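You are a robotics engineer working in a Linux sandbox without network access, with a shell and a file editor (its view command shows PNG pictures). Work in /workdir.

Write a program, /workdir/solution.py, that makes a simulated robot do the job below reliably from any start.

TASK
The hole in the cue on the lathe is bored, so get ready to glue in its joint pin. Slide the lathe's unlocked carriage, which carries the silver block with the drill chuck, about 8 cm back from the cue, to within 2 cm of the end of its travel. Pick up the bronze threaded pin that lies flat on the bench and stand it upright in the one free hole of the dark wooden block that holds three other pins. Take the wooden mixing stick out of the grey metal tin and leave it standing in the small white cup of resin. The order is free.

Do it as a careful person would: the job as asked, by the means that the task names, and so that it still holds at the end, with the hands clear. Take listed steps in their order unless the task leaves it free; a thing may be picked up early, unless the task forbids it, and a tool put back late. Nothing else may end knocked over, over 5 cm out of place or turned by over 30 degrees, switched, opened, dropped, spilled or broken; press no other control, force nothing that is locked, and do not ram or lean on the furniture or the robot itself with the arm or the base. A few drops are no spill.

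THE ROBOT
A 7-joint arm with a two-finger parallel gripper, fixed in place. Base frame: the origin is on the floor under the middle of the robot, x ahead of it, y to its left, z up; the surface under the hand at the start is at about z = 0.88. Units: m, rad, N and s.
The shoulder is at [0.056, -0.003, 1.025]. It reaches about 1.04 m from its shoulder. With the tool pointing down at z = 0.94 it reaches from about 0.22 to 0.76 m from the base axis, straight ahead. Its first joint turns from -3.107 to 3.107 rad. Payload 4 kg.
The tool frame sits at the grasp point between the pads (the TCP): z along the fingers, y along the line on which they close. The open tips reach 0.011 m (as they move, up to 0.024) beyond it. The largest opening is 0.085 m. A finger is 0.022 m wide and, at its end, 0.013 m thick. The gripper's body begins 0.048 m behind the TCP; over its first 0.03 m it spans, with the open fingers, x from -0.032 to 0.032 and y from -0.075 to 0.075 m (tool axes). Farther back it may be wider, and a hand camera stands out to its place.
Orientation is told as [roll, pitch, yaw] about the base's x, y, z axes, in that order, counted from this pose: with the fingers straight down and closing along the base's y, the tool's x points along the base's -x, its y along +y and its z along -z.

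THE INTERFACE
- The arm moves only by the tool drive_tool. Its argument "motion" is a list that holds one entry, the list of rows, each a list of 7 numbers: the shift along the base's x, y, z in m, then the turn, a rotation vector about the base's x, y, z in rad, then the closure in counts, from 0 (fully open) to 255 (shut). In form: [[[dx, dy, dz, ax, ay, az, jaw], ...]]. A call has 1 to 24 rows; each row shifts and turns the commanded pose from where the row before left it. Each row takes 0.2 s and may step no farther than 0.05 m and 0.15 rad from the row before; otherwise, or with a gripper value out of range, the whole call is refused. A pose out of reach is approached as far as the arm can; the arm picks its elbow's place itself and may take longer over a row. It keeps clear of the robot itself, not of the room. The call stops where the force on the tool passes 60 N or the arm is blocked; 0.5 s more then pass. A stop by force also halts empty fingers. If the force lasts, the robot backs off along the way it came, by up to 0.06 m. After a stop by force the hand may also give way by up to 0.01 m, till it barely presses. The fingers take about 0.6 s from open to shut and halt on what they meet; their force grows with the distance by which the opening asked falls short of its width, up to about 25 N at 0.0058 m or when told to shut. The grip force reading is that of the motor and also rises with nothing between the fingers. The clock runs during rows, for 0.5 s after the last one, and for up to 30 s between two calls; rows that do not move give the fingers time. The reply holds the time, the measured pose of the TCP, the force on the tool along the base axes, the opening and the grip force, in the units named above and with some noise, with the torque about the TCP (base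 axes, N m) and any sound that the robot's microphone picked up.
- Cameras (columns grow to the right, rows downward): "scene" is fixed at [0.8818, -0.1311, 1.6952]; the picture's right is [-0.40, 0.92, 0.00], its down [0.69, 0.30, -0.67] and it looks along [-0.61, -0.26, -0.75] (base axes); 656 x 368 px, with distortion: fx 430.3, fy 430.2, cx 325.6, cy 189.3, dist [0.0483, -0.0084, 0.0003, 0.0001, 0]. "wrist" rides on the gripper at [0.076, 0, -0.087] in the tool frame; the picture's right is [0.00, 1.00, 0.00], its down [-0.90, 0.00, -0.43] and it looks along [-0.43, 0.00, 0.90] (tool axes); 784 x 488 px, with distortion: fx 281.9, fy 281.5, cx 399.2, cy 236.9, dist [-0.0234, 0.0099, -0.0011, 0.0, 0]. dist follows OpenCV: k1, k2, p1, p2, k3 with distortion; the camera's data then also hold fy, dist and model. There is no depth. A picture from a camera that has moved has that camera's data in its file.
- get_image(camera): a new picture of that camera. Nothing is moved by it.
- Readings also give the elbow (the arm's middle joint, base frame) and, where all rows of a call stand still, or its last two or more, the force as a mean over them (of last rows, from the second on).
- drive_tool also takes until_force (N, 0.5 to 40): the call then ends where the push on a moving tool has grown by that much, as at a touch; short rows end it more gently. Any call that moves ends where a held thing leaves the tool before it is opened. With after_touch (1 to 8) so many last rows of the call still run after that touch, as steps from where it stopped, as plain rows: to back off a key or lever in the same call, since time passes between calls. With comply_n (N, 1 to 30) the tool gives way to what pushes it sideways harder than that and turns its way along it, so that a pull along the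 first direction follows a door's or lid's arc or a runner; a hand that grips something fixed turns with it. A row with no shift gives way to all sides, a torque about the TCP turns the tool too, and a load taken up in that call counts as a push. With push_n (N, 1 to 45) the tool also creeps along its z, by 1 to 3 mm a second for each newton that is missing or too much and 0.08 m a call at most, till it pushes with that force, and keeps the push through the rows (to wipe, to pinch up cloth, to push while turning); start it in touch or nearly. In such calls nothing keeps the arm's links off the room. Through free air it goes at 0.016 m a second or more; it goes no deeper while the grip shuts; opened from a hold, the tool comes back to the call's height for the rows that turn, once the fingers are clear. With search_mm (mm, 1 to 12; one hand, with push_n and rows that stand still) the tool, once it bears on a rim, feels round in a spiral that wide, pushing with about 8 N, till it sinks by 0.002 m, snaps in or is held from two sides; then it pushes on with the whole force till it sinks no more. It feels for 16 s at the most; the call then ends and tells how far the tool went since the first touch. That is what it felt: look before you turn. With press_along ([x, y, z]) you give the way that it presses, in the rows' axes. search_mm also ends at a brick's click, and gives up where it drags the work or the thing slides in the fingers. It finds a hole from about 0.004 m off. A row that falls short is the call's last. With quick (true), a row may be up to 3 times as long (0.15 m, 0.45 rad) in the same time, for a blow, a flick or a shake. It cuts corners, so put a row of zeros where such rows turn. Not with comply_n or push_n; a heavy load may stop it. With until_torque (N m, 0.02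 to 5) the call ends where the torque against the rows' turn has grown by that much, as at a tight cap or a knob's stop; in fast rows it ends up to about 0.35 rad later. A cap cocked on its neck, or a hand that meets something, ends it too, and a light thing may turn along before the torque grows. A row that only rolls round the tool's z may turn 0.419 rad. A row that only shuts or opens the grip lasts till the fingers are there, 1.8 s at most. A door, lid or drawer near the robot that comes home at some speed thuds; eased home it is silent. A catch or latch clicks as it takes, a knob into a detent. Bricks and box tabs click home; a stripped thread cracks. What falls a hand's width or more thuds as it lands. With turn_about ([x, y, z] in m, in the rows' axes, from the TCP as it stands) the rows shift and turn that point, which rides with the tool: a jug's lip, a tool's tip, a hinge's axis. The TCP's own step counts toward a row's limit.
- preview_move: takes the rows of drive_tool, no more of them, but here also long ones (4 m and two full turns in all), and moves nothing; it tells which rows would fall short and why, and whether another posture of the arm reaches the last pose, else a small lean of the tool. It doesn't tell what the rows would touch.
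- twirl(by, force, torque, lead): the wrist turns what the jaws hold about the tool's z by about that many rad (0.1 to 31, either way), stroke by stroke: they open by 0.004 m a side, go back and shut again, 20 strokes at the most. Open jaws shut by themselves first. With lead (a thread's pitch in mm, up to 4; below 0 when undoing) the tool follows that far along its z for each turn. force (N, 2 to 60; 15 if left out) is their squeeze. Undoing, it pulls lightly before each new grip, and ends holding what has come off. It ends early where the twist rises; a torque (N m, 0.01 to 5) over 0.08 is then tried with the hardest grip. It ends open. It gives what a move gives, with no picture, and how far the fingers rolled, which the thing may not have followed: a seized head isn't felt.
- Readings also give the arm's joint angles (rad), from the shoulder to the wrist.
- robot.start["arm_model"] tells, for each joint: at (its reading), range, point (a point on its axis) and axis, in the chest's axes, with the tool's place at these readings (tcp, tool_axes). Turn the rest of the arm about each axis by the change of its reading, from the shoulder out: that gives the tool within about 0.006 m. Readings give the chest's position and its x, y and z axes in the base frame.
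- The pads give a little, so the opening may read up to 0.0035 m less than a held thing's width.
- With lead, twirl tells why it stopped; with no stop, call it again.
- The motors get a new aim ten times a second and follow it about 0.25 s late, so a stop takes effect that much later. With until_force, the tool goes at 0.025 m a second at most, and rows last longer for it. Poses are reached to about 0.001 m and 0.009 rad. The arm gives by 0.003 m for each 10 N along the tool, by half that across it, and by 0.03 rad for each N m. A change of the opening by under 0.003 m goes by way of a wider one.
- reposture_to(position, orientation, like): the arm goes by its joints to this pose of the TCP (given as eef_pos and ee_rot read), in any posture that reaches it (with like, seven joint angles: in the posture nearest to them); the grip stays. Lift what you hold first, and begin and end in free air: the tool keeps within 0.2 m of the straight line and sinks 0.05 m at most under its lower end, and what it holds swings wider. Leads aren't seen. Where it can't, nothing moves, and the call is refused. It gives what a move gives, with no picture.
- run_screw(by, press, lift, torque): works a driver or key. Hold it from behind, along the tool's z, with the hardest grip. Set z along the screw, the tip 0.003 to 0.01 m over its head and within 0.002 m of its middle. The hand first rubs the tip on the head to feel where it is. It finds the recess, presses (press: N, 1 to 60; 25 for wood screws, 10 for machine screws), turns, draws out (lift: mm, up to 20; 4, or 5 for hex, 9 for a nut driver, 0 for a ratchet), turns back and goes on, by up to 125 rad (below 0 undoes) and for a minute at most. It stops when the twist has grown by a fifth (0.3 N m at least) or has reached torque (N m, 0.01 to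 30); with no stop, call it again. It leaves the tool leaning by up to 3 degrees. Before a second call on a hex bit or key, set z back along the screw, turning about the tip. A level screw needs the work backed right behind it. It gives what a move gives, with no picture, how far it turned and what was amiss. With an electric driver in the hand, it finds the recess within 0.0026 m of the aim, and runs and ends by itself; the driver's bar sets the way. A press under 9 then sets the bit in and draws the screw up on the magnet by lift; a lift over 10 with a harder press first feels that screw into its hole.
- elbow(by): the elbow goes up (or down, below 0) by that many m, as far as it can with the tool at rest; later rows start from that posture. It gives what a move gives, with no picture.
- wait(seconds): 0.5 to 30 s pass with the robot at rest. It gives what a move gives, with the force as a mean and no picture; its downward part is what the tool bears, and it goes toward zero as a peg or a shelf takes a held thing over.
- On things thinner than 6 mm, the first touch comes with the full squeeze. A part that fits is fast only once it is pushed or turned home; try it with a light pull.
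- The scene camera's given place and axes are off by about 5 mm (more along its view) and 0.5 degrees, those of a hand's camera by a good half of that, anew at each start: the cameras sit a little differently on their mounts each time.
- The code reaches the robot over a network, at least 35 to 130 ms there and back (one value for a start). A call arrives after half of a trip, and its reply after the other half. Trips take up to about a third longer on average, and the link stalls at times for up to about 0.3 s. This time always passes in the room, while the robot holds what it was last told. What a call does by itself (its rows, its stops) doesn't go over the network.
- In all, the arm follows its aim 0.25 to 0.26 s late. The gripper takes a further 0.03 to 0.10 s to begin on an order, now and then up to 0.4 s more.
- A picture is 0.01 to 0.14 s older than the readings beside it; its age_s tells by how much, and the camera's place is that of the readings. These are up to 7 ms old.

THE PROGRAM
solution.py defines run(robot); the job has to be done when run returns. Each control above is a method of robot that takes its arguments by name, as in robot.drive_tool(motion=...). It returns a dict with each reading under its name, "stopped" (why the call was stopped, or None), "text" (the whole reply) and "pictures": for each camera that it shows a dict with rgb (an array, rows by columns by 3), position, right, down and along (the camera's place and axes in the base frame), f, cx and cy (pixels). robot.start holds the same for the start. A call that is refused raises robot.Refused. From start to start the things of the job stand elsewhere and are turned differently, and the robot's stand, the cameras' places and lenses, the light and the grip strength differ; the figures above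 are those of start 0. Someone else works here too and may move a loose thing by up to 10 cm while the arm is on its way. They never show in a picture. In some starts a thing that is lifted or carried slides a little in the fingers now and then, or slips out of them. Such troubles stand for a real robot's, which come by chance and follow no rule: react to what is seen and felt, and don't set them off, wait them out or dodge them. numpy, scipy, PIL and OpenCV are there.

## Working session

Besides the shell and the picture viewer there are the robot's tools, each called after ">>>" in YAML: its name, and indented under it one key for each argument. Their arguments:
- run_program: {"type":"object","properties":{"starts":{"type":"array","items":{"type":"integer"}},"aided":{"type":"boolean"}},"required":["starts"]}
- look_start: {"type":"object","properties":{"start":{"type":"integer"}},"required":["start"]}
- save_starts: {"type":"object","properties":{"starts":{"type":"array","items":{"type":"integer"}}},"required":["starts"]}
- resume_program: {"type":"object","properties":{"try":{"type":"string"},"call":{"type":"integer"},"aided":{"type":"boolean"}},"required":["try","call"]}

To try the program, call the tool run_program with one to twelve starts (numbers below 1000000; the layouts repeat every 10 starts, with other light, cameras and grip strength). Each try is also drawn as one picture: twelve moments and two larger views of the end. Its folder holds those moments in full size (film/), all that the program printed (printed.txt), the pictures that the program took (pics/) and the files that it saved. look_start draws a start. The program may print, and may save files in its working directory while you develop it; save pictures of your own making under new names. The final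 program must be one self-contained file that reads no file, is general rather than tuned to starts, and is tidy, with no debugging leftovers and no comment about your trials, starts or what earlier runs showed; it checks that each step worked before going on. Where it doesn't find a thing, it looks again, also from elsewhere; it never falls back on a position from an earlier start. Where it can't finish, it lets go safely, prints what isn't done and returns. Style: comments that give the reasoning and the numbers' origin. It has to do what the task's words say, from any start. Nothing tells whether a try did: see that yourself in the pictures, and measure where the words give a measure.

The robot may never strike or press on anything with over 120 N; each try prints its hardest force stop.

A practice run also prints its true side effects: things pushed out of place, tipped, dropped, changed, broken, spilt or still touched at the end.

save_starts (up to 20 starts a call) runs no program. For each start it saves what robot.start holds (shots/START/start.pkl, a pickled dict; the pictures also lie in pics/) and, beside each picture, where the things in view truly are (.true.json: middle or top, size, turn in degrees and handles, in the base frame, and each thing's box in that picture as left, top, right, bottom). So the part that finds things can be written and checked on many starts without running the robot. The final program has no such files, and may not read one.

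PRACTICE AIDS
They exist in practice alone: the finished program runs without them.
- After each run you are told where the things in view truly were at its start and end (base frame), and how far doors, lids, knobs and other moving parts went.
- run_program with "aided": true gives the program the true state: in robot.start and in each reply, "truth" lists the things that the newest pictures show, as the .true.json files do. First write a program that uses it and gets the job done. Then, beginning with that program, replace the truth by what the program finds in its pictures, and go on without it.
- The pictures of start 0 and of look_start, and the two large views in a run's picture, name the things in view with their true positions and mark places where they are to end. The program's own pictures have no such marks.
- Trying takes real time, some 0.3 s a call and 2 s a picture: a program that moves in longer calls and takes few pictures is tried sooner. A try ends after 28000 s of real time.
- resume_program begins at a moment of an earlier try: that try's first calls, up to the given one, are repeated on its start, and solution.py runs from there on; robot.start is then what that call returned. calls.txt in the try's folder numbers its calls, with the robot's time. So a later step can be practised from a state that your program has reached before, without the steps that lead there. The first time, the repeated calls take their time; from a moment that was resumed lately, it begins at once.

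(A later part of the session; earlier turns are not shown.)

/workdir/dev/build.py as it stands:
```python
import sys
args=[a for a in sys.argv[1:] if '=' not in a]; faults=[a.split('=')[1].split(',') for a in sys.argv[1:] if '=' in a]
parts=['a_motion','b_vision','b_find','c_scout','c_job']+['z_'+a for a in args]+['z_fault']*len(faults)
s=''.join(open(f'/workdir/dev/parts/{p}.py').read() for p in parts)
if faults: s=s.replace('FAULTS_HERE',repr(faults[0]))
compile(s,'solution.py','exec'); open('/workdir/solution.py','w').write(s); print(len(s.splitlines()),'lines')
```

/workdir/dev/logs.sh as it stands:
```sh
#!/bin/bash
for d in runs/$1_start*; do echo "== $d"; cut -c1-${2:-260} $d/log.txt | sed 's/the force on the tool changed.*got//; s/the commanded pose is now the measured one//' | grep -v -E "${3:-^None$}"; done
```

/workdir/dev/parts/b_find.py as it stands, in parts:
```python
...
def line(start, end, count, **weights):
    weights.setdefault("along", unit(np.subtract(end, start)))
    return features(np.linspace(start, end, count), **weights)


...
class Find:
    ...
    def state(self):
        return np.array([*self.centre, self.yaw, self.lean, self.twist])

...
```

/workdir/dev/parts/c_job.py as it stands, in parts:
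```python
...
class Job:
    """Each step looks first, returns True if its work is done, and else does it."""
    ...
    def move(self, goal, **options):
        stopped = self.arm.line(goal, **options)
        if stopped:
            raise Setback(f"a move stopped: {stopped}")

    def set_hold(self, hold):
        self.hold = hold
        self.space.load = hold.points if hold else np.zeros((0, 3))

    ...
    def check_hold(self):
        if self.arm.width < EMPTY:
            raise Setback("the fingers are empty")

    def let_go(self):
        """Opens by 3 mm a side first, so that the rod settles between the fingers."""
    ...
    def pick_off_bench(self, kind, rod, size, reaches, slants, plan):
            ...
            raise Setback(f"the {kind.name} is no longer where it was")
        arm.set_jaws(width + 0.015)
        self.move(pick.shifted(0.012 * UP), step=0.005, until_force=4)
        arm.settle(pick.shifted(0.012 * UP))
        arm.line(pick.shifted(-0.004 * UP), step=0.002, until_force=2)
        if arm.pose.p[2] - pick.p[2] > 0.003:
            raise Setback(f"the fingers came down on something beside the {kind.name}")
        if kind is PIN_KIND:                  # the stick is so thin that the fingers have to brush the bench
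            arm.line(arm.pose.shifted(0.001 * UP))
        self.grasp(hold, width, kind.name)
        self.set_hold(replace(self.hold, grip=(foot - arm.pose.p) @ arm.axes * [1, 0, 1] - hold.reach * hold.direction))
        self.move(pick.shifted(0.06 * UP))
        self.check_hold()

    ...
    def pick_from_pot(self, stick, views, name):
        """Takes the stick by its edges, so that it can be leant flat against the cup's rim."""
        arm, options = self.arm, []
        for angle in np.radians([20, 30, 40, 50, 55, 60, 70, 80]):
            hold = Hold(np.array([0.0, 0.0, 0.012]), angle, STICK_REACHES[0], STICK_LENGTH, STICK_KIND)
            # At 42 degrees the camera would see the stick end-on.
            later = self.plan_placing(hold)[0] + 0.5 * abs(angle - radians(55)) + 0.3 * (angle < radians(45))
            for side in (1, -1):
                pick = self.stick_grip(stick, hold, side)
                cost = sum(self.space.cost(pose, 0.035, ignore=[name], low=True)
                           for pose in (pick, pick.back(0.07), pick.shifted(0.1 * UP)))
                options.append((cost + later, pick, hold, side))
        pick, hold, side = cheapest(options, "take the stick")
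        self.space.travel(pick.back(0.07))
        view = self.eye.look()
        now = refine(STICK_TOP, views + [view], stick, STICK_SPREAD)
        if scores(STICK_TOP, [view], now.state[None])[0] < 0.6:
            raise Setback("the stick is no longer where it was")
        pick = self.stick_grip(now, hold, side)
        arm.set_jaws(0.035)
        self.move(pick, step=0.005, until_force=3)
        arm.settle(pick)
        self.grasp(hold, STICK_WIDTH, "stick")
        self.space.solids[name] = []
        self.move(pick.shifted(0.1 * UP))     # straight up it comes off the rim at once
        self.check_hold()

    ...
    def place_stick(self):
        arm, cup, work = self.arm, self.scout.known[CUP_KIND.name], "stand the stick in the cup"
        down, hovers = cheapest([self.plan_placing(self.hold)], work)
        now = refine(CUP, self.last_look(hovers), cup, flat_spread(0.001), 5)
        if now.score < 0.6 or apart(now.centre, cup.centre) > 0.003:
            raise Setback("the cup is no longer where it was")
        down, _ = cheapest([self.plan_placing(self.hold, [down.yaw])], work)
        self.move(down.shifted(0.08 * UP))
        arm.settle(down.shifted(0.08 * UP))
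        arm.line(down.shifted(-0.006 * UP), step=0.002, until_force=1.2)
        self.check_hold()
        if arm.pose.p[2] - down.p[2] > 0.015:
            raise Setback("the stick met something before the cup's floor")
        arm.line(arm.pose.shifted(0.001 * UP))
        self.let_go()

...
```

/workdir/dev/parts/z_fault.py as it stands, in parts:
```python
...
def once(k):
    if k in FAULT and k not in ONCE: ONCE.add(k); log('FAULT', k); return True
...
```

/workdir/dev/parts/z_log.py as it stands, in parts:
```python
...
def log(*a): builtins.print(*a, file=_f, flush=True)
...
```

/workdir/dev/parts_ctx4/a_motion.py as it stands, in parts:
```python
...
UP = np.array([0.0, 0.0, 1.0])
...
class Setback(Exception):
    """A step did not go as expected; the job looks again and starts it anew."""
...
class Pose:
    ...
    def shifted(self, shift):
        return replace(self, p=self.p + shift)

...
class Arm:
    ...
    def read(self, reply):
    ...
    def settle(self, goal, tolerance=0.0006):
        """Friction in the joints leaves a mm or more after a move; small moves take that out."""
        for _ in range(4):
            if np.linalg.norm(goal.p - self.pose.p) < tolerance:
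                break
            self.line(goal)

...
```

```bash
cd /workdir && grep -H "pick_from_pot check" runs/0{18,19,20,21,22,24,25}*/log.txt | sed 's/runs\///; s/\/log.txt//'; echo; grep -H "place_stick check\|insert_pin check" runs/0{20,21,22,24,25}*/log.txt | sed 's/runs\///; s/\/log.txt//' | awk '{print $1,$3,$5,$6,$7,$8,$9,$10}' | column -c 200
```

```text
018_start30:  #179 pick_from_pot check 1.26 [ 0.1  0.6 -1.2] 1.31
019_start31:  #30 pick_from_pot check 1.20 [ 0.1 -0.2  0.2] 1.19
019_start32:  #25 pick_from_pot check 1.05 [-0.1 -0.  -0.1] 0.99
019_start33:  #25 pick_from_pot check 1.28 [ 0.4 -0.3  0.3] 1.31
019_start36:  #25 pick_from_pot check 1.20 [0.1 0.  0.9] 1.25
020_start40:  #26 pick_from_pot check 1.06 [-0.5 -0.1  1.9] 1.19
020_start49:  #26 pick_from_pot check 1.10 [-0.1  0.3 -1.3] 1.16
021_start141:  #28 pick_from_pot check 1.25 [-0.1 -0.1  0.1] 1.29
021_start242:  #28 pick_from_pot check 1.20 [ 0.4 -0.2  1.4] 1.24
021_start343:  #28 pick_from_pot check 1.01 [-0.4 -0.1 -1.1] 0.98
021_start444:  #28 pick_from_pot check 1.10 [ 0.3 -0.3  1. ] 1.16
021_start545:  #28 pick_from_pot check 1.14 [-0.3 -0.4 -0.2] 1.21
021_start646:  #28 pick_from_pot check 1.17 [-0.4  0.2 -1.1] 1.26
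021_start747:  #28 pick_from_pot check 1.09 [-0.4 -0.4  0.4] 1.15
021_start848:  #28 pick_from_pot check 1.10 [ 0.6 -0.3  1.7] 1.15
022_start50:  #86 pick_from_pot check 1.16 [-0.2  0.1  0.2] 1.23
022_start53:  #91 pick_from_pot check 1.03 [-1.1  0.2 -2.6] 1.04
024_start54:  #32 pick_from_pot check 1.04 [-0.2 -0.1  0.4] 1.07
024_start56:  #106 pick_from_pot check 1.06 [-0.1  0.1 -0.1] 1.15
024_start58:  #32 pick_from_pot check 1.25 [ 0.4 -0.1  3. ] 1.27
025_start61:  #45 pick_from_pot check 0.56 [-1.5 -1.3 -0.8] 0.68
025_start61:  #54 pick_from_pot check 1.23 [-0.2 -0.5  0.8] 1.27
025_start66:  #45 pick_from_pot check 0.22 [-16.1  -0.3  -1.2] 0.39
025_start66:  #54 pick_from_pot check 1.08 [0.3 0.  1.4] 1.15
bash: column: command not found
```

```bash
cd /workdir && cat dev/off.py dev/show.py; cat runs/025_start61/printed.txt; cat runs/025_start66/log.txt | cut -c1-160
```

```text
"""offline access to logged views"""
import pickle, glob, time, types, sys, os
src=''.join(open(f'/workdir/dev/parts/{p}.py').read() for p in ('a_motion','b_vision','b_find') if os.path.exists(f'/workdir/dev/parts/{p}.py'))
exec(compile(src,'lib','exec'))
np.set_printoptions(precision=3,suppress=True,linewidth=200)
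RUNS=sorted(glob.glob('/workdir/runs/015_*')+glob.glob('/workdir/runs/016_*'))
OLD=['/workdir/runs/013_start0','/workdir/runs/014_start21','/workdir/runs/014_start25']
def load(d,calibrated=True,tags=None):
    L=pickle.load(open(d+'/views.pkl','rb')); eye=Eye(None); V=[]
    for e in L:
        if tags and e['tag'] not in tags: continue
        arm=types.SimpleNamespace(pose=Pose(e['p'],0,0),axes=e['R'],width=e['width'])
        v=View(e['pic'],arm,eye); v.tag=e['tag']; v.truth=e.get('truth'); v.rgb=e['pic']['rgb']; v.hold=e.get('hold'); v.t=e.get('t'); V.append(v)
    sc=L[0]['scene']; a=np.array(sc['along']); p=np.array(sc['position']); eye.middle=p+a*(BENCH-p[2])/a[2]
    if calibrated and os.path.exists(d+'/mount.npy'): x=np.load(d+'/mount.npy'); eye.mount=x[:6]; eye.bench_colour=x[6:].astype(np.float32)
    elif calibrated and 'mount' in L[-1]: x=L[-1]['mount']; eye.mount=x[:6]; eye.bench_colour=x[6:].astype(np.float32)
    return eye,V
def tagged(V,*tags): return [v for v in V if v.tag in tags]
def frame(v):
    car=v.truth['lathe carriage']; u=unit(np.array(car['axis'])); w=np.cross(UP,u); o=at_height(np.array(car['centre'])-u*car['now'],0)
    return u,w,(lambda a,b,z:o+a*u+b*w+z*UP)
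def flat(v,o,e1,e2,a,b,res,ticks=0.01):
    A,B=np.meshgrid(np.arange(*a,res),np.arange(*b,res)); px,ok=v.project(o+A[...,None]*e1+B[...,None]*e2)
    im=cv2.remap(v.rgb,px,None,cv2.INTER_CUBIC)
    if ticks:
        for x in np.arange(np.ceil(a[0]/ticks),a[1]/ticks)*ticks:
            i=int(round((x-a[0])/res)); cv2.putText(im,'%d'%round(x*1000),(i-8,10),0,0.33,(255,255,0),1)
            for y in np.arange(np.ceil(b[0]/ticks),b[1]/ticks)*ticks: cv2.circle(im,(i,int(round((y-b[0])/res))),1,(0,255,0),-1)
        for y in np.arange(np.ceil(b[0]/ticks),b[1]/ticks)*ticks: cv2.putText(im,'%d'%round(y*1000),(0,int(round((y-b[0])/res))+4),0,0.33,(255,255,0),1)
    return im
def sheet(f,ims,cols):
    ims=list(ims)
    while len(ims)%cols: ims.append(np.zeros_like(ims[0]))
    m=np.vstack([np.hstack(ims[i:i+cols]) for i in range(0,len(ims),cols)]); cv2.imwrite(f,m[...,::-1] if m.ndim==3 else m)
import sys,pickle,cv2,numpy as np,glob
# show.py out cols scale crop(x0,y0,x1,y1|-) tags runs...
out,cols,scale,crop,tags=sys.argv[1],int(sys.argv[2]),float(sys.argv[3]),sys.argv[4],sys.argv[5].split(',')
ims=[]
for r in sys.argv[6:]:
  for d in sorted(glob.glob(f'/workdir/runs/{r}')):
    for k,v in enumerate(pickle.load(open(d+'/views.pkl','rb'))):
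        if v['tag'] in tags or str(k) in tags:
            im=v['pic']['rgb'][...,::-1]
            if crop!='-': x0,y0,x1,y1=map(int,crop.split(',')); im=im[y0:y1,x0:x1]
            im=cv2.resize(im,None,fx=scale,fy=scale,interpolation=cv2.INTER_AREA if scale<1 else cv2.INTER_CUBIC)
            cv2.putText(im,'%s %d %s'%(d.split('start')[-1],k,v['tag']),(3,13),0,0.45,(0,255,255),1,cv2.LINE_AA); ims.append(im)
while len(ims)%cols: ims.append(np.zeros_like(ims[0]))
cv2.imwrite(out,np.vstack([np.hstack(ims[i:i+cols]) for i in range(0,len(ims),cols)]))
setback: the bronze pin is no longer where it was
setback: the pin did not go in
setback: the pin did not go in
Done: the pin in its hole.
Done: the carriage slid back.
setback: the fingers missed the stick
Done: the stick in the resin.
  #9 carriage S 1.13 0.86 0.79 [0.477 0.694] 88
  #9 pin block S 0.72 0.47 0.46 [0.46 0.2 ] 90
  #9 resin cup S 0.97 0.58 0.54 [0.332 0.01 ] 0
  #9 tin S 0.96 0.57 0.54 [0.66  0.331] 0
     stick 1.09 [0.68  0.33  0.953] [ 2. 12.  1.]
  #11 carriage c 1.51 0.59 0.57 [0.477 0.695] 89
  #13 pin block c 0.98 0.74 0.45 [0.46 0.2 ] 90
FAULT move pin block
  #13 bronze pin S 0.94 0.47 0.27 [0.438 0.04 ] 0
  #14 bronze pin c 1.45 0.49 0.31 [0.438 0.041] 0
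FAULT move bronze pin
     plan pick up the bronze pin 1.08
  #15 pick_off_bench check 0.07 [-0.3 -2.6  0. ] 0.07
SETBACK the bronze pin is no longer where it was t 124.5 w 0.0852 p [0.401 0.078 0.967]
  #17 pin block c 1.04 0.68 0.49 [0.46 0.2 ] 90
  #19 pin block c 1.00 0.75 0.45 [0.46 0.2 ] 90
  #20 bronze pin c 1.40 1.20 0.46 [0.439 0.04 ] -1
  #21 bronze pin c 1.44 1.01 0.87 [0.438 0.041] 0
  #22 pick_off_bench check 1.74 [-1.4 -0.8  0. ] 1.74
     stop  stopped in row 8: the  short [ 0.4  0.4 -4.1] w 0.0244 F [-0.3  0.6  0.8]
     grasp bronze pin 0.0091 angle 60 tilt -30
  #24 in hand 1.26 foot along/across/y 0.3 -0.2 0.3 turn 0.2
  #24 insert_pin check 1.48 [0.1 0.1 0. ] 1.49
FAULT miss1
SETBACK the pin did not go in t 201.4 w 0.0091 p [0.446 0.257 0.982]
  #26 pin block c 1.00 0.43 0.42 [0.46 0.2 ] 90
  #28 in hand 1.28 foot along/across/y 0.6 -0.2 -0.2 turn 0.3
  #28 insert_pin check 1.46 [0.  0.6 0. ] 1.44
FAULT miss2
     stop  stopped in row 2: the  short [ 0.1  0.2 -5.2] w 0.0091 F [ 0.8  0.7 -0.2]
SETBACK the pin did not go in t 259.5 w 0.0852 p [0.477 0.04  0.96 ]
  #30 pin block c 1.01 0.76 0.44 [0.46 0.2 ] 90
  #31 bronze pin c 1.42 1.18 0.25 [0.438 0.04 ] 1
  #32 pick_off_bench check 1.81 [-1.5 -1.   0. ] 1.81
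     stop  stopped in row 9: the  short [ 0.5  0.6 -3.8] w 0.0244 F [ 0.1 -0.1  0.7]
     grasp bronze pin 0.0092 angle 60 tilt -30
  #34 in hand 1.26 foot along/across/y -0.6 -0.3 -0.1 turn 0.4
  #34 insert_pin check 1.51 [0.1 0.6 0. ] 1.54
     stop  stopped in row 16: the short [ 0.3 -0.3 -6.3] w 0.0092 F [ 0.6 -0.3  0.7]
  #36 pin block c 1.18 0.75 0.36 [0.46 0.2 ] 90
  #38 carriage c 1.52 0.66 0.62 [0.477 0.695] 89
     stop  stopped in row 19: the short [ -2.  -29.5  -0.4] w 0.0570 F [-2.1 -2.  -0.3]
  #40 carriage c 1.50 0.87 0.73 [0.476 0.615] 89
  #42 resin cup c 0.95 0.33 0.32 [0.332 0.009] 0
FAULT move resin cup
  #44 tin c 1.05 0.52 0.42 [0.66 0.33] 0
     stick 1.06 [0.681 0.33  0.951] [ 1. 11. -0.]
FAULT move tin
  #45 pick_from_pot check 0.22 [-16.1  -0.3  -1.2] 0.39
SETBACK the stick is no longer where it was t 423.5 w 0.085 p [0.677 0.289 1.056]
  #47 resin cup c 0.99 0.24 0.24 [0.332 0.009] 0
  #49 resin cup c 0.96 0.33 0.33 [0.332 0.009] 0
  #51 tin c 1.03 0.51 0.32 [0.661 0.331] 0
  #53 tin c 1.06 0.55 0.39 [0.66  0.331] 0
     stick 1.05 [0.681 0.33  0.951] [ 0. 11. -1.]
  #54 pick_from_pot check 1.08 [0.3 0.  1.4] 1.15
     grasp stick 0.0121 angle 55 tilt 44
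  #56 in hand 0.74 foot along/across/y -0.0 -0.6 -0.0 turn 0.3
  #56 place_stick check 1.09 [ 0.2 -0.6  0. ] 1.08
     stop  stopped in row 18: the short [ 0.3 -0.1 -5.5] w 0.0121 F [-0.3  0.8 -0.4]
  #58 resin cup c 0.85 0.33 0.33 [0.332 0.009] 0
     stick 1.25 [0.333 0.036 0.942] [92. 42.  1.]
end t 529.1 cpu 162
```

```bash
cd /workdir && for f in runs/0{19,20,21,22,24,25}*/log.txt; do grep -A3 "place_stick check" $f | grep -m1 " stop " | sed "s|^|$(echo $f | cut -d/ -f2) |" | sed 's/stop  stopped in row//'; done; echo; grep -H "in hand\|held" runs/02{1,2,4,5}*/log.txt | sed 's/runs\///; s/\/log.txt//; s/foot along.across.y//' | awk '{$1=$1};1' | cut -c1-100 | head -120
```

```text
019_start31       18: the short [ 0.1  0.9 -5.9] w 0.0118 F [ 0.  -0.2 -0.3]
019_start32       17: the short [ 0.2 -0.4 -6.7] w 0.0121 F [-0.2  0.6  1.2]
019_start33       18: the short [-0.2 -1.1 -4.4] w 0.0121 F [-0.2  0.1  0. ]
019_start36       17: the short [-0.2 -0.6 -7.2] w 0.0118 F [ 0.6 -0.7  0.4]
020_start40       18: the short [-0.  -0.  -4.9] w 0.0120 F [0.2 0.5 0.8]
020_start49       18: the short [ 0.3 -0.3 -7.5] w 0.0021 F [-0.8 -0.3 -0.2]
021_start141       16: the short [  0.3  -0.4 -10.1] w 0.0122 F [0.3 0.1 1.2]
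021_start242       19: the short [ 0.2 -0.  -4.2] w 0.0121 F [ 0.6 -0.3 -0.3]
021_start343       19: the short [-0.2 -0.   0. ] w 0.0118 F [-0.2  1.  -0.8]
021_start444       19: the short [-0.1  0.1 -5. ] w 0.0119 F [ 0.4 -0.1  0.3]
021_start545       17: the short [ 0.   0.7 -9.2] w 0.0120 F [ 1.1  0.3 -0.5]
021_start646       17: the short [ 0.1  0.5 -9.4] w 0.0120 F [-0.4  1.   1. ]
021_start747       18: the short [-0.3 -0.2 -6.2] w 0.0120 F [-0.8 -0.1  0.2]
021_start848       18: the short [ 0.1 -0.5 -7.1] w 0.0119 F [0.3 0.1 0.2]
024_start56       18: the short [ 0.3  0.5 -7.7] w 0.0119 F [ 0.2 -0.3  0.1]
024_start58       17: the short [-0.2  0.1 -7.7] w 0.0117 F [ 0.9  0.5 -0.1]
025_start61       18: the short [ 0.2  0.1 -6.8] w 0.0118 F [ 0.5  0.2 -0.8]
025_start66       18: the short [ 0.3 -0.1 -5.5] w 0.0121 F [-0.3  0.8 -0.4]

021_start141: [held] insert_pin centre -2.0 0.0 0.3 turn -0.7
021_start141: [held] insert_pin centre -0.3 0.7 0.4 turn -0.8
021_start141: #17 in hand 1.10 -0.7 -0.1 1.3 turn 0.1
021_start141: [held] place_stick centre 2.5 1.2 0.2 turn 0.1
021_start141: [held] place_stick centre 2.4 0.4 0.0 turn 0.1
021_start141: #30 in hand 0.81 -0.0 -0.3 0.6 turn 0.1
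021_start242: [held] insert_pin centre -1.6 0.2 -0.6 turn -0.2
021_start242: [held] insert_pin centre -1.1 0.8 0.4 turn -0.2
021_start242: #17 in hand 1.23 -1.3 -0.2 -0.4 turn 0.3
021_start242: [held] place_stick centre -1.0 -0.2 -0.0 turn 0.9
021_start242: [held] place_stick centre -1.6 0.5 -0.1 turn 0.1
021_start242: #30 in hand 0.65 -0.0 -0.2 -0.1 turn 0.1
021_start343: [held] insert_pin centre -2.2 -0.3 -0.0 turn -0.1
021_start343: [held] insert_pin centre -1.4 -0.3 -0.0 turn -0.0
021_start343: #17 in hand 1.10 0.1 -0.8 0.6 turn 1.0
021_start343: [held] place_stick centre -8.8 -0.9 0.9 turn 1.3
021_start343: [held] place_stick centre -9.2 -0.7 1.5 turn 0.9
021_start343: #30 in hand 0.66 -0.0 -0.6 0.3 turn 0.3
021_start444: [held] insert_pin centre 0.5 1.8 0.2 turn -1.9
021_start444: [held] insert_pin centre 0.1 1.8 -0.5 turn -1.8
021_start444: #17 in hand 1.27 0.5 0.9 -0.2 turn -1.1
021_start444: [held] place_stick centre -1.9 0.9 0.5 turn -0.1
021_start444: [held] place_stick centre -1.6 0.1 0.4 turn 0.4
021_start444: #30 in hand 0.68 -0.0 -0.1 -0.1 turn 0.1
021_start545: [held] insert_pin centre -1.7 0.3 -0.8 turn 0.2
021_start545: [held] insert_pin centre -1.8 0.3 -0.3 turn 0.2
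021_start545: #17 in hand 1.12 -2.0 -0.7 0.2 turn 0.9
021_start545: [held] place_stick centre 1.9 1.5 0.6 turn -0.4
021_start545: [held] place_stick centre 1.6 0.0 0.4 turn 0.1
021_start545: #30 in hand 0.71 -0.0 -0.2 0.2 turn 0.1
021_start646: [held] insert_pin centre -1.4 0.7 0.1 turn -0.1
021_start646: [held] insert_pin centre -1.5 0.3 0.0 turn -0.1
021_start646: #17 in hand 1.34 -2.2 -0.4 0.6 turn 0.5
021_start646: [held] place_stick centre 0.5 0.0 -1.5 turn -0.0
021_start646: [held] place_stick centre 0.6 0.0 -1.1 turn -0.0
021_start646: #30 in hand 0.79 -0.0 -1.2 0.4 turn 0.6
021_start747: [held] insert_pin centre -1.3 -0.4 0.1 turn -0.1
021_start747: [held] insert_pin centre -0.9 0.3 -0.2 turn -0.0
021_start747: #17 in hand 1.12 -0.9 0.3 0.4 turn -0.4
021_start747: [held] place_stick centre -2.0 -0.5 -0.6 turn 0.3
021_start747: [held] place_stick centre -2.3 0.1 -1.1 turn -0.2
021_start747: #30 in hand 0.68 -0.0 -0.4 -0.3 turn 0.2
021_start848: [held] insert_pin centre -0.6 -0.1 -0.8 turn -0.1
021_start848: [held] insert_pin centre -0.5 0.3 -0.3 turn -0.1
021_start848: #17 in hand 1.29 0.3 -0.3 -0.0 turn 0.4
021_start848: [held] place_stick centre -0.9 -1.1 0.1 turn 1.3
021_start848: [held] place_stick centre -1.4 -1.0 0.9 turn 1.3
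021_start848: #30 in hand 0.69 -0.0 -1.4 0.4 turn 0.7
022_start50: [held] insert_pin centre -4.4 118.8 62.5 turn 69.8
022_start50: [held] insert_pin centre -1.7 94.8 8.4 turn 69.8
022_start50: [held] place_stick centre 8.1 143.9 -94.8 turn 55.1
022_start50: [held] place_stick centre 13.9 132.8 -74.9 turn 54.9
022_start53: [held] insert_pin centre 51.3 71.7 -103.5 turn 75.1
022_start53: [held] insert_pin centre 47.1 45.2 -163.9 turn 74.8
022_start53: [held] place_stick centre -62.2 239.3 -191.0 turn 55.1
022_start53: [held] place_stick centre -53.4 230.5 -167.4 turn 55.0
024_start54:SETBACK the held thing left the tool t 143.3 w 0.0001 p [ 0.327 -0.252 0.975]
024_start54: [held] insert_pin centre -0.1 1.7 0.1 turn -2.1
024_start54: [held] insert_pin centre -0.2 1.7 0.2 turn -2.1
024_start54: #21 in hand 0.97 0.9 2.0 -0.6 turn -2.6
024_start54:SETBACK the held thing left the tool t 345.9 w 0.0 p [ 0.564 -0.291 1.1 ]
024_start56:SETBACK the held thing left the tool t 137.0 w 0.0003 p [0.459 0.197 0.989]
024_start56:SETBACK the held thing left the tool t 721.9 w 0.0 p [0.529 0.044 1.09 ]
024_start56: [held] place_stick centre -45.8 66.7 -1.2 turn -69.8
024_start56: [held] place_stick centre -46.4 66.7 0.1 turn -70.4
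024_start56: #115 in hand 0.81 -0.0 0.2 -0.7 turn -0.1
024_start58:SETBACK the held thing left the tool t 137.4 w 0.0001 p [ 0.41 -0.062 0.972]
024_start58: [held] insert_pin centre -0.1 -0.1 -0.3 turn -0.1
024_start58: [held] insert_pin centre 0.4 -0.2 -0.5 turn -0.1
024_start58: #21 in hand 1.17 -0.4 0.0 0.3 turn -0.0
024_start58:SETBACK the held thing left the tool t 400.6 w 0.0001 p [ 0.474 -0.008 1.09 ]
024_start58: [held] place_stick centre 0.3 0.7 0.4 turn 0.1
024_start58: [held] place_stick centre -0.5 1.0 -0.1 turn -0.1
024_start58: #41 in hand 0.78 -0.0 0.4 0.0 turn -0.2
025_start61: #24 in hand 1.18 -0.2 -0.2 0.1 turn 0.2
025_start61: #28 in hand 1.01 2.5 2.2 -0.2 turn -2.8
025_start61: #34 in hand 1.20 -1.4 -0.4 0.6 turn 0.5
025_start61: #56 in hand 0.80 -0.0 -1.1 0.5 turn 0.5
025_start66: #24 in hand 1.26 0.3 -0.2 0.3 turn 0.2
025_start66: #28 in hand 1.28 0.6 -0.2 -0.2 turn 0.3
025_start66: #34 in hand 1.26 -0.6 -0.3 -0.1 turn 0.4
025_start66: #56 in hand 0.74 -0.0 -0.6 -0.0 turn 0.3
```

```bash
cd /workdir && cp -r dev/parts dev/parts_ctx5 && python - <<'EOF'
p='dev/parts/c_job.py'; s=open(p).read()
old=s[s.index("        self.move(down.shifted(0.08 * UP))\n"):s.index("        arm.line(arm.pose.shifted(0.001 * UP))\n        self.let_go()")]
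new='''        # The last stretch runs along the stick, so its foot lands right even if it has slid in the fingers.
        stretch = 0.018 * down.axes @ self.hold.direction
        entry = down.shifted(-stretch)
        self.move(entry.shifted(0.065 * UP))
        arm.settle(entry.shifted(0.065 * UP))
        if arm.line(entry, step=0.002, until_force=1.5):
            raise Setback("the stick met something before the cup's floor")
        arm.settle(entry)
        touched = arm.line(down.shifted(stretch), step=0.002, until_force=1.2)
        self.check_hold()
        if not touched:
            self.set_hold(replace(self.hold, reach=self.hold.reach - 0.018))
            raise Setback("the stick did not reach the cup's floor")
'''
s=s.replace(old,new)
s=s.replace('''now.state[None])[0] < 0.6:
            raise Setback("the stick is no longer where it was")''','''now.state[None])[0] < 0.8:      # it scores about 1 or more, its background under 0.7
            raise Setback("the stick is no longer where it was")''')
open(p,'w').write(s)
p='dev/parts/z_fault.py'; s=open(p).read()
s+='''_ps = Job.place_stick
def _place(self):
    if once('slide'):
        d = 0.011 * (1 if self.arm.pose.p[1] > -0.1 else -1); log('   believed reach off by', d); self.set_hold(replace(self.hold, reach=self.hold.reach + d))
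    _ps(self)
Job.place_stick = _place
'''
open(p,'w').write(s)
EOF
python dev/build.py log "f=move pin block,move resin cup,slide"; grep -n "0.8:" dev/parts/c_job.py
```

```text
1433 lines
126:        if now.score < 0.8 or aside > 0.003 or along > 0.008:     # it scores over 1.3, bare bench under 0.4
320:        if scores(STICK_TOP, [view], now.state[None])[0] < 0.8:      # it scores about 1 or more, its background under 0.7
```

>>> run_program:
  starts: [75,76]
  aided: true

```text
start 75: the program ran to its end; ended at 404 s after 199 calls; force stops 0; side effects: none; picture: runs/026_start75/film.png
truly, at the start (base frame, m): lathe carriage middle [0.556, 0.106, 0.966], slid to 0.08 (shut 0.0, open 0.11); bronze joint pin middle [0.055, -0.352, 0.885], turned 45.0 degrees; free hole of the pin block top [0.211, -0.227, 0.887], turned -45.0 degrees; wooden mixing stick middle [0.433, -0.32, 0.953], turned 45.0 degrees; mixing cup middle [0.058, -0.273, 0.905], turned -40.0 degrees; brass joint pin middle [0.193, -0.245, 0.926], turned -45.0 degrees; steel joint pin middle [0.175, -0.264, 0.926], turned -45.0 degrees; steel joint pin middle [0.156, -0.282, 0.926], turned -45.0 degrees; drilled pin block middle [0.184, -0.255, 0.894], turned -45.0 degrees; cork sanding block middle [0.29, -0.403, 0.893], turned 30.0 degrees; tin of mixing sticks middle [0.417, -0.304, 0.915], turned -45.0 degrees; felt buffing pad middle [0.191, -0.488, 0.902], turned -45.0 degrees; clamp jaw middle [0.478, 0.022, 1.02], turned to -0.3 degrees (shut -25.0, open 20.0); clamp jaw middle [0.54, -0.034, 1.012], turned to -0.9 degrees (shut -23.0, open 20.0); spring clamp middle [0.478, 0.022, 0.995], turned -118.0 degrees; spring clamp middle [0.54, -0.034,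 0.992], turned -112.0 degrees
truly, at the end (base frame, m): lathe carriage middle [0.5, 0.049, 0.966], slid to 0.0006 (shut 0.0, open 0.11); bronze joint pin middle [0.211, -0.226, 0.926], turned -90.0 degrees; free hole of the pin block top [0.211, -0.227, 0.887], turned -45.0 degrees; wooden mixing stick middle [0.087, -0.273, 0.94], turned 91.0 degrees; mixing cup middle [0.058, -0.273, 0.905], turned -41.0 degrees; steel joint pin middle [0.156, -0.282, 0.926], turned -45.0 degrees; steel joint pin middle [0.175, -0.264, 0.926], turned -45.0 degrees; brass joint pin middle [0.193, -0.245, 0.926], turned -45.0 degrees; drilled pin block middle [0.184, -0.255, 0.894], turned -45.0 degrees; felt buffing pad middle [0.191, -0.488, 0.902], turned -45.0 degrees; cork sanding block middle [0.29, -0.403, 0.893], turned 30.0 degrees
truly, parts that move: lathe carriage slides from 0 (shut) to 110 (open) mm: 80 at the start, 0 to 80 on the way, 0.6 at the end; clamp jaw turns from -25 (shut) to 20 (open) degrees: -0.3 at the start, -0.3 to -0.2 on the way, -0.2 at the end; clamp jaw turns from -23 (shut) to 20 (open) degrees: -0.9 at the start, -0.9 to -0.9 on the way, -0.9 at the end; chest catch turns from 0 (shut) to 80 (open) degrees: 0 at the start, 0 to 0 on the way, 0 at the end; resin pump slides from 0 (shut) to 18 (open) mm: -0 at the start, -0 to -0 on the way, -0 at the end; three-wing lock knob turns from 0 (shut) to 120 (open) degrees: 0 at the start, 0 to 0 on the way, 0 at the end; cross slide slides from 0 (shut) to 8 (open) mm: -0 at the start, -0 to -0 on the way, -0 at the end; readout unit button slides from 0 (shut) to 2 (open) mm: -0 at the start, -0 to -0 on the way, -0 at the end
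setback: the hole is no longer where it was
Done: the pin in its hole.
Done: the carriage slid back.
setback: the cup is no longer where it was
Done: the stick in the resin.

start 76: the program ran to its end; ended at 400 s after 203 calls; force stops 0; side effects: none; picture: runs/026_start76/film.png
truly, at the start (base frame, m): lathe carriage middle [0.469, 0.718, 0.966], slid to 0.08 (shut 0.0, open 0.11); bronze joint pin middle [0.438, 0.04, 0.885], turned 90.0 degrees; free hole of the pin block top [0.46, 0.239, 0.887], turned 0.0 degrees; wooden mixing stick middle [0.682, 0.33, 0.953], turned 90.0 degrees; mixing cup middle [0.332, 0.009, 0.905], turned 0.0 degrees; brass joint pin middle [0.46, 0.213, 0.926], turned 0.0 degrees; steel joint pin middle [0.46, 0.187, 0.926], turned 0.0 degrees; steel joint pin middle [0.46, 0.161, 0.926], turned 0.0 degrees; drilled pin block middle [0.46, 0.2, 0.894], turned 0.0 degrees; clamp jaw middle [0.472, 0.604, 1.02], turned to -0.3 degrees (shut -25.0, open 20.0); readout on-off button middle [0.442, 0.625, 1.017], slid to -0.0 (shut 0.0, open 0.002); readout unit button middle [0.451, 0.625, 1.017], slid to -0.0 (shut 0.0, open 0.002); spring clamp middle [0.472, 0.604, 0.995], turned -73.0 degrees; readout zero button middle [0.46, 0.625, 1.017], slid to -0.0 (shut 0.0, open 0.002)
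truly, at the end (base frame, m): lathe carriage middle [0.469, 0.639, 0.966], slid to 0.0012 (shut 0.0, open 0.11); bronze joint pin middle [0.459, 0.238, 0.926], turned 28.0 degrees; free hole of the pin block top [0.46, 0.239, 0.887], turned 0.0 degrees; wooden mixing stick middle [0.332, 0.039, 0.94], turned -180.0 degrees; mixing cup middle [0.332, 0.01, 0.905], turned 0.0 degrees; steel joint pin middle [0.46, 0.161, 0.926], turned 0.0 degrees; steel joint pin middle [0.46, 0.187, 0.926], turned 0.0 degrees; brass joint pin middle [0.46, 0.213, 0.926], turned 0.0 degrees; drilled pin block middle [0.46, 0.2, 0.894], turned 0.0 degrees; felt buffing pad middle [0.63, 0.04, 0.902], turned 0.0 degrees; cork sanding block middle [0.64, 0.17, 0.893], turned 75.0 degrees; paper towel middle [0.702, -0.211, 0.886]
truly, parts that move: lathe carriage slides from 0 (shut) to 110 (open) mm: 80 at the start, 0 to 80 on the way, 1.2 at the end; clamp jaw turns from -25 (shut) to 20 (open) degrees: -0.3 at the start, -0.3 to -0.3 on the way, -0.3 at the end; readout on-off button slides from 0 (shut) to 2 (open) mm: -0 at the start, -0 to -0 on the way, -0 at the end; readout unit button slides from 0 (shut) to 2 (open) mm: -0 at the start, -0 to -0 on the way, -0 at the end; readout zero button slides from 0 (shut) to 2 (open) mm: -0 at the start, -0 to -0 on the way, -0 at the end; clamp jaw turns from -25 (shut) to 20 (open) degrees: -0.3 at the start, -0.3 to -0.2 on the way, -0.2 at the end; clamp jaw turns from -23 (shut) to 20 (open) degrees: -0.9 at the start, -0.9 to -0.9 on the way, -0.9 at the end; three-wing lock knob turns from 0 (shut) to 120 (open) degrees: 0 at the start, 0 to 0 on the way, 0 at the end
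setback: the hole is no longer where it was
Done: the pin in its hole.
Done: the carriage slid back.
setback: the cup is no longer where it was
Done: the stick in the resin.
```

```bash
cd /workdir && dev/logs.sh 026 150 ' S |carriage c|pin block c'
```

```text
== runs/026_start75
     stick 1.01 [ 0.432 -0.318  0.952] [-46.  12.   1.]
FAULT move pin block
  #14 bronze pin c 1.44 0.53 0.35 [ 0.055 -0.351] -45
  #15 pick_off_bench check 1.81 [-1.4 -0.6  0. ] 1.81
     stop  stopped in row 9: the  short [ 0.8 -0.4 -4.1] w 0.0242 F [0.5 0.5 0.8]
     grasp bronze pin 0.0092 angle 60 tilt -30
  [held] insert_pin centre foot along/across/y -1.3 -0.1 0.4 turn -0.0
  [held] insert_pin centre foot along/across/y -0.5 -0.2 -0.2 turn -0.0
  #17 in hand 1.30 foot along/across/y -0.5 -0.8 -0.2 turn 1.0
  #17 insert_pin check 0.06 [0.7 7.6 0. ] 0.11
SETBACK the hole is no longer where it was t 155.4 w 0.0092 p [ 0.281 -0.306  0.996]
  [held] rack centre foot along/across/y -0.5 0.6 0.8 turn -0.9
  [held] rack centre foot along/across/y -0.6 0.5 0.6 turn -0.9
  [held] rack centre foot along/across/y -1.2 1.0 0.5 turn -1.1
  [held] rack centre foot along/across/y -0.1 1.3 -0.1 turn -0.9
  [held] insert_pin centre foot along/across/y -0.6 1.6 0.2 turn -1.3
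  [held] insert_pin centre foot along/across/y -0.5 1.7 0.8 turn -1.6
  #23 in hand 1.15 foot along/across/y -1.4 0.9 0.3 turn -1.2
  #23 insert_pin check 1.59 [0.6 0.3 0. ] 1.66
     stop  stopped in row 15: the short [-0.8 -0.8 -6.9] w 0.0092 F [ 0.1 -0.5  0.9]
  [moved] rack bronze joint pin [0.277, -0.203, 0.979] -90.0 -> [0.211, -0.226, 0.926] -90.0 0 
     stop  stopped in row 20: the short [-21.3 -20.2  -0.4] w 0.0567 F [ 0.  -1.3  2.7]
  [moved] carriage lathe carriage [0.556, 0.106, 0.966] None -> [0.5, 0.049, 0.966] None None 0.0006
  #31 resin cup c 1.02 0.23 0.20 [ 0.058 -0.273] 0
FAULT move resin cup
  #33 tin c 1.06 1.06 1.04 [ 0.418 -0.304] 0
     stick 1.13 [ 0.433 -0.319  0.951] [-46.  11.   2.]
  #34 pick_from_pot check 1.15 [ 0.  -0.2  0.2] 1.18
     grasp stick 0.012 angle 50 tilt 39
FAULT slide
   believed reach off by -0.011
  [held] place_stick centre foot along/across/y 9.5 -1.0 -0.3 turn 0.8
  [held] place_stick centre foot along/across/y 9.0 -0.7 -0.2 turn 0.1
  #36 in hand 0.70 foot along/across/y -0.0 -2.0 0.0 turn 1.1
  #36 place_stick check 0.37 [2.4 8.5 0. ] 0.36
SETBACK the cup is no longer where it was t 337.9 w 0.012 p [ 0.151 -0.258  1.067]
  [held] cup centre foot along/across/y 9.0 1.8 -0.1 turn -1.2
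  [held] cup centre foot along/across/y 9.1 1.9 -0.2 turn -1.0
  #38 resin cup c 1.02 0.29 0.29 [ 0.058 -0.273] 0
  [held] cup centre foot along/across/y 9.0 1.8 0.1 turn -0.9
  [held] cup centre foot along/across/y 9.7 4.4 0.4 turn -2.0
  #40 resin cup c 1.00 0.22 0.20 [ 0.058 -0.273] 0
  [held] place_stick centre foot along/across/y 9.5 4.9 -0.1 turn -2.2
  [held] place_stick centre foot along/across/y 9.8 5.1 -0.5 turn -2.3
  #42 in hand 0.70 foot along/across/y -0.0 2.8 0.0 turn -1.5
  #42 place_stick check 1.08 [0.1 0.2 0. ] 1.09
     stop  stopped in row 6: the  short [-15.6  -0.3 -23.4] w 0.0120 F [-0.7 -0.3  0.2]
  [moved] cup wooden mixing stick [-0.003, -0.272, 1.017] 90.0 -> [0.087, -0.273, 0.94] 91.0 38 
  #44 resin cup c 0.93 0.23 0.20 [ 0.058 -0.274] 0
     stick 1.22 [ 0.084 -0.274  0.941] [ 2. 41.  2.]
end t 403.9 cpu 114
== runs/026_start76
     stick 1.23 [0.681 0.331 0.95 ] [ 1. 13.  1.]
FAULT move pin block
  #14 bronze pin c 1.54 1.49 0.61 [0.437 0.041] 0
  #15 pick_off_bench check 1.93 [-0.2 -0.6  0. ] 1.93
     stop  stopped in row 9: the  short [-0.5 -0.2 -3.9] w 0.0244 F [-0.7  0.5  0.2]
     grasp bronze pin 0.0094 angle 60 tilt -30
  [held] insert_pin centre foot along/across/y -2.3 2.2 0.2 turn -1.1
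  [held] insert_pin centre foot along/across/y -2.0 1.6 0.4 turn -1.1
  #17 in hand 1.20 foot along/across/y -3.2 0.7 -0.1 turn -1.0
  #17 insert_pin check -0.01 [-3.9  6.4  0. ] -0.03
SETBACK the hole is no longer where it was t 145.3 w 0.0094 p [0.391 0.319 0.996]
  [held] rack centre foot along/across/y 0.9 1.1 0.3 turn 0.1
  [held] rack centre foot along/across/y 1.3 0.8 0.7 turn -0.0
  [held] rack centre foot along/across/y 0.8 0.9 0.3 turn -0.0
  [held] rack centre foot along/across/y 1.7 2.4 0.4 turn -1.0
  [held] insert_pin centre foot along/across/y 1.5 2.2 -0.4 turn -1.1
  [held] insert_pin centre foot along/across/y 1.4 2.0 0.1 turn -1.1
  #23 in hand 1.27 foot along/across/y -0.7 1.4 -0.0 turn -1.9
  #23 insert_pin check 1.49 [-0.4  0.2  0. ] 1.54
     plan stand the pin in its hole 0.81
     stop  stopped in row 16: the short [ 1.   0.1 -8.6] w 0.0094 F [ 1.5 -0.6  0.2]
  [moved] rack bronze joint pin [0.403, 0.285, 0.978] 30.0 -> [0.459, 0.238, 0.926] 28.0 0 
     stop  stopped in row 19: the short [ -1.7 -29.5  -0.2] w 0.0571 F [-0.3  0.  -0.3]
  [moved] carriage lathe carriage [0.469, 0.718, 0.966] None -> [0.469, 0.639, 0.966] None None 0.0012
  #31 resin cup c 0.94 0.28 0.28 [0.332 0.009] 0
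FAULT move resin cup
  #33 tin c 1.12 1.12 0.53 [0.66  0.331] 0
     stick 1.17 [0.682 0.33  0.952] [ 0. 11. -0.]
  #34 pick_from_pot check 1.22 [0.2 0.1 0.3] 1.32
     grasp stick 0.0122 angle 55 tilt 44
FAULT slide
   believed reach off by 0.011
  [held] place_stick centre foot along/across/y -12.2 -1.8 -0.3 turn 1.1
  [held] place_stick centre foot along/across/y -12.3 -1.9 -0.3 turn 1.1
  #36 in hand 0.83 foot along/across/y -0.0 -0.4 0.3 turn 0.2
  #36 place_stick check 0.09 [15.   0.1  0. ] 0.12
SETBACK the cup is no longer where it was t 332.5 w 0.0122 p [ 0.361 -0.057  1.085]
  [held] cup centre foot along/across/y -12.2 -1.9 -0.8 turn 0.8
  [held] cup centre foot along/across/y -11.2 5.6 -0.3 turn -2.2
  #38 resin cup c 0.99 0.34 0.31 [0.332 0.009] 0
  [held] cup centre foot along/across/y -11.4 5.2 0.0 turn -2.3
  [held] cup centre foot along/across/y -11.7 14.1 0.2 turn -6.3
  #40 resin cup c 0.93 0.27 0.27 [0.332 0.009] 0
  [held] place_stick centre foot along/across/y -11.5 13.5 -0.3 turn -5.8
  [held] place_stick centre foot along/across/y -11.0 13.7 -0.5 turn -6.1
  #42 in hand 0.69 foot along/across/y -0.5 16.1 -0.1 turn -7.1
  #42 place_stick check 1.08 [0.6 0.2 0. ] 1.09
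     stop  stopped in row 12: the short [  0.2  -9.4 -13.1] w 0.0122 F [-0.7 -0.4  0.7]
  [moved] cup wooden mixing stick [0.333, -0.066, 1.03] -180.0 -> [0.332, 0.039, 0.94] -180.0 38 
  #44 resin cup c 0.81 0.34 0.29 [0.332 0.01 ] 0
     stick 1.34 [0.333 0.036 0.942] [92. 41.  0.]
end t 400.2 cpu 113
```

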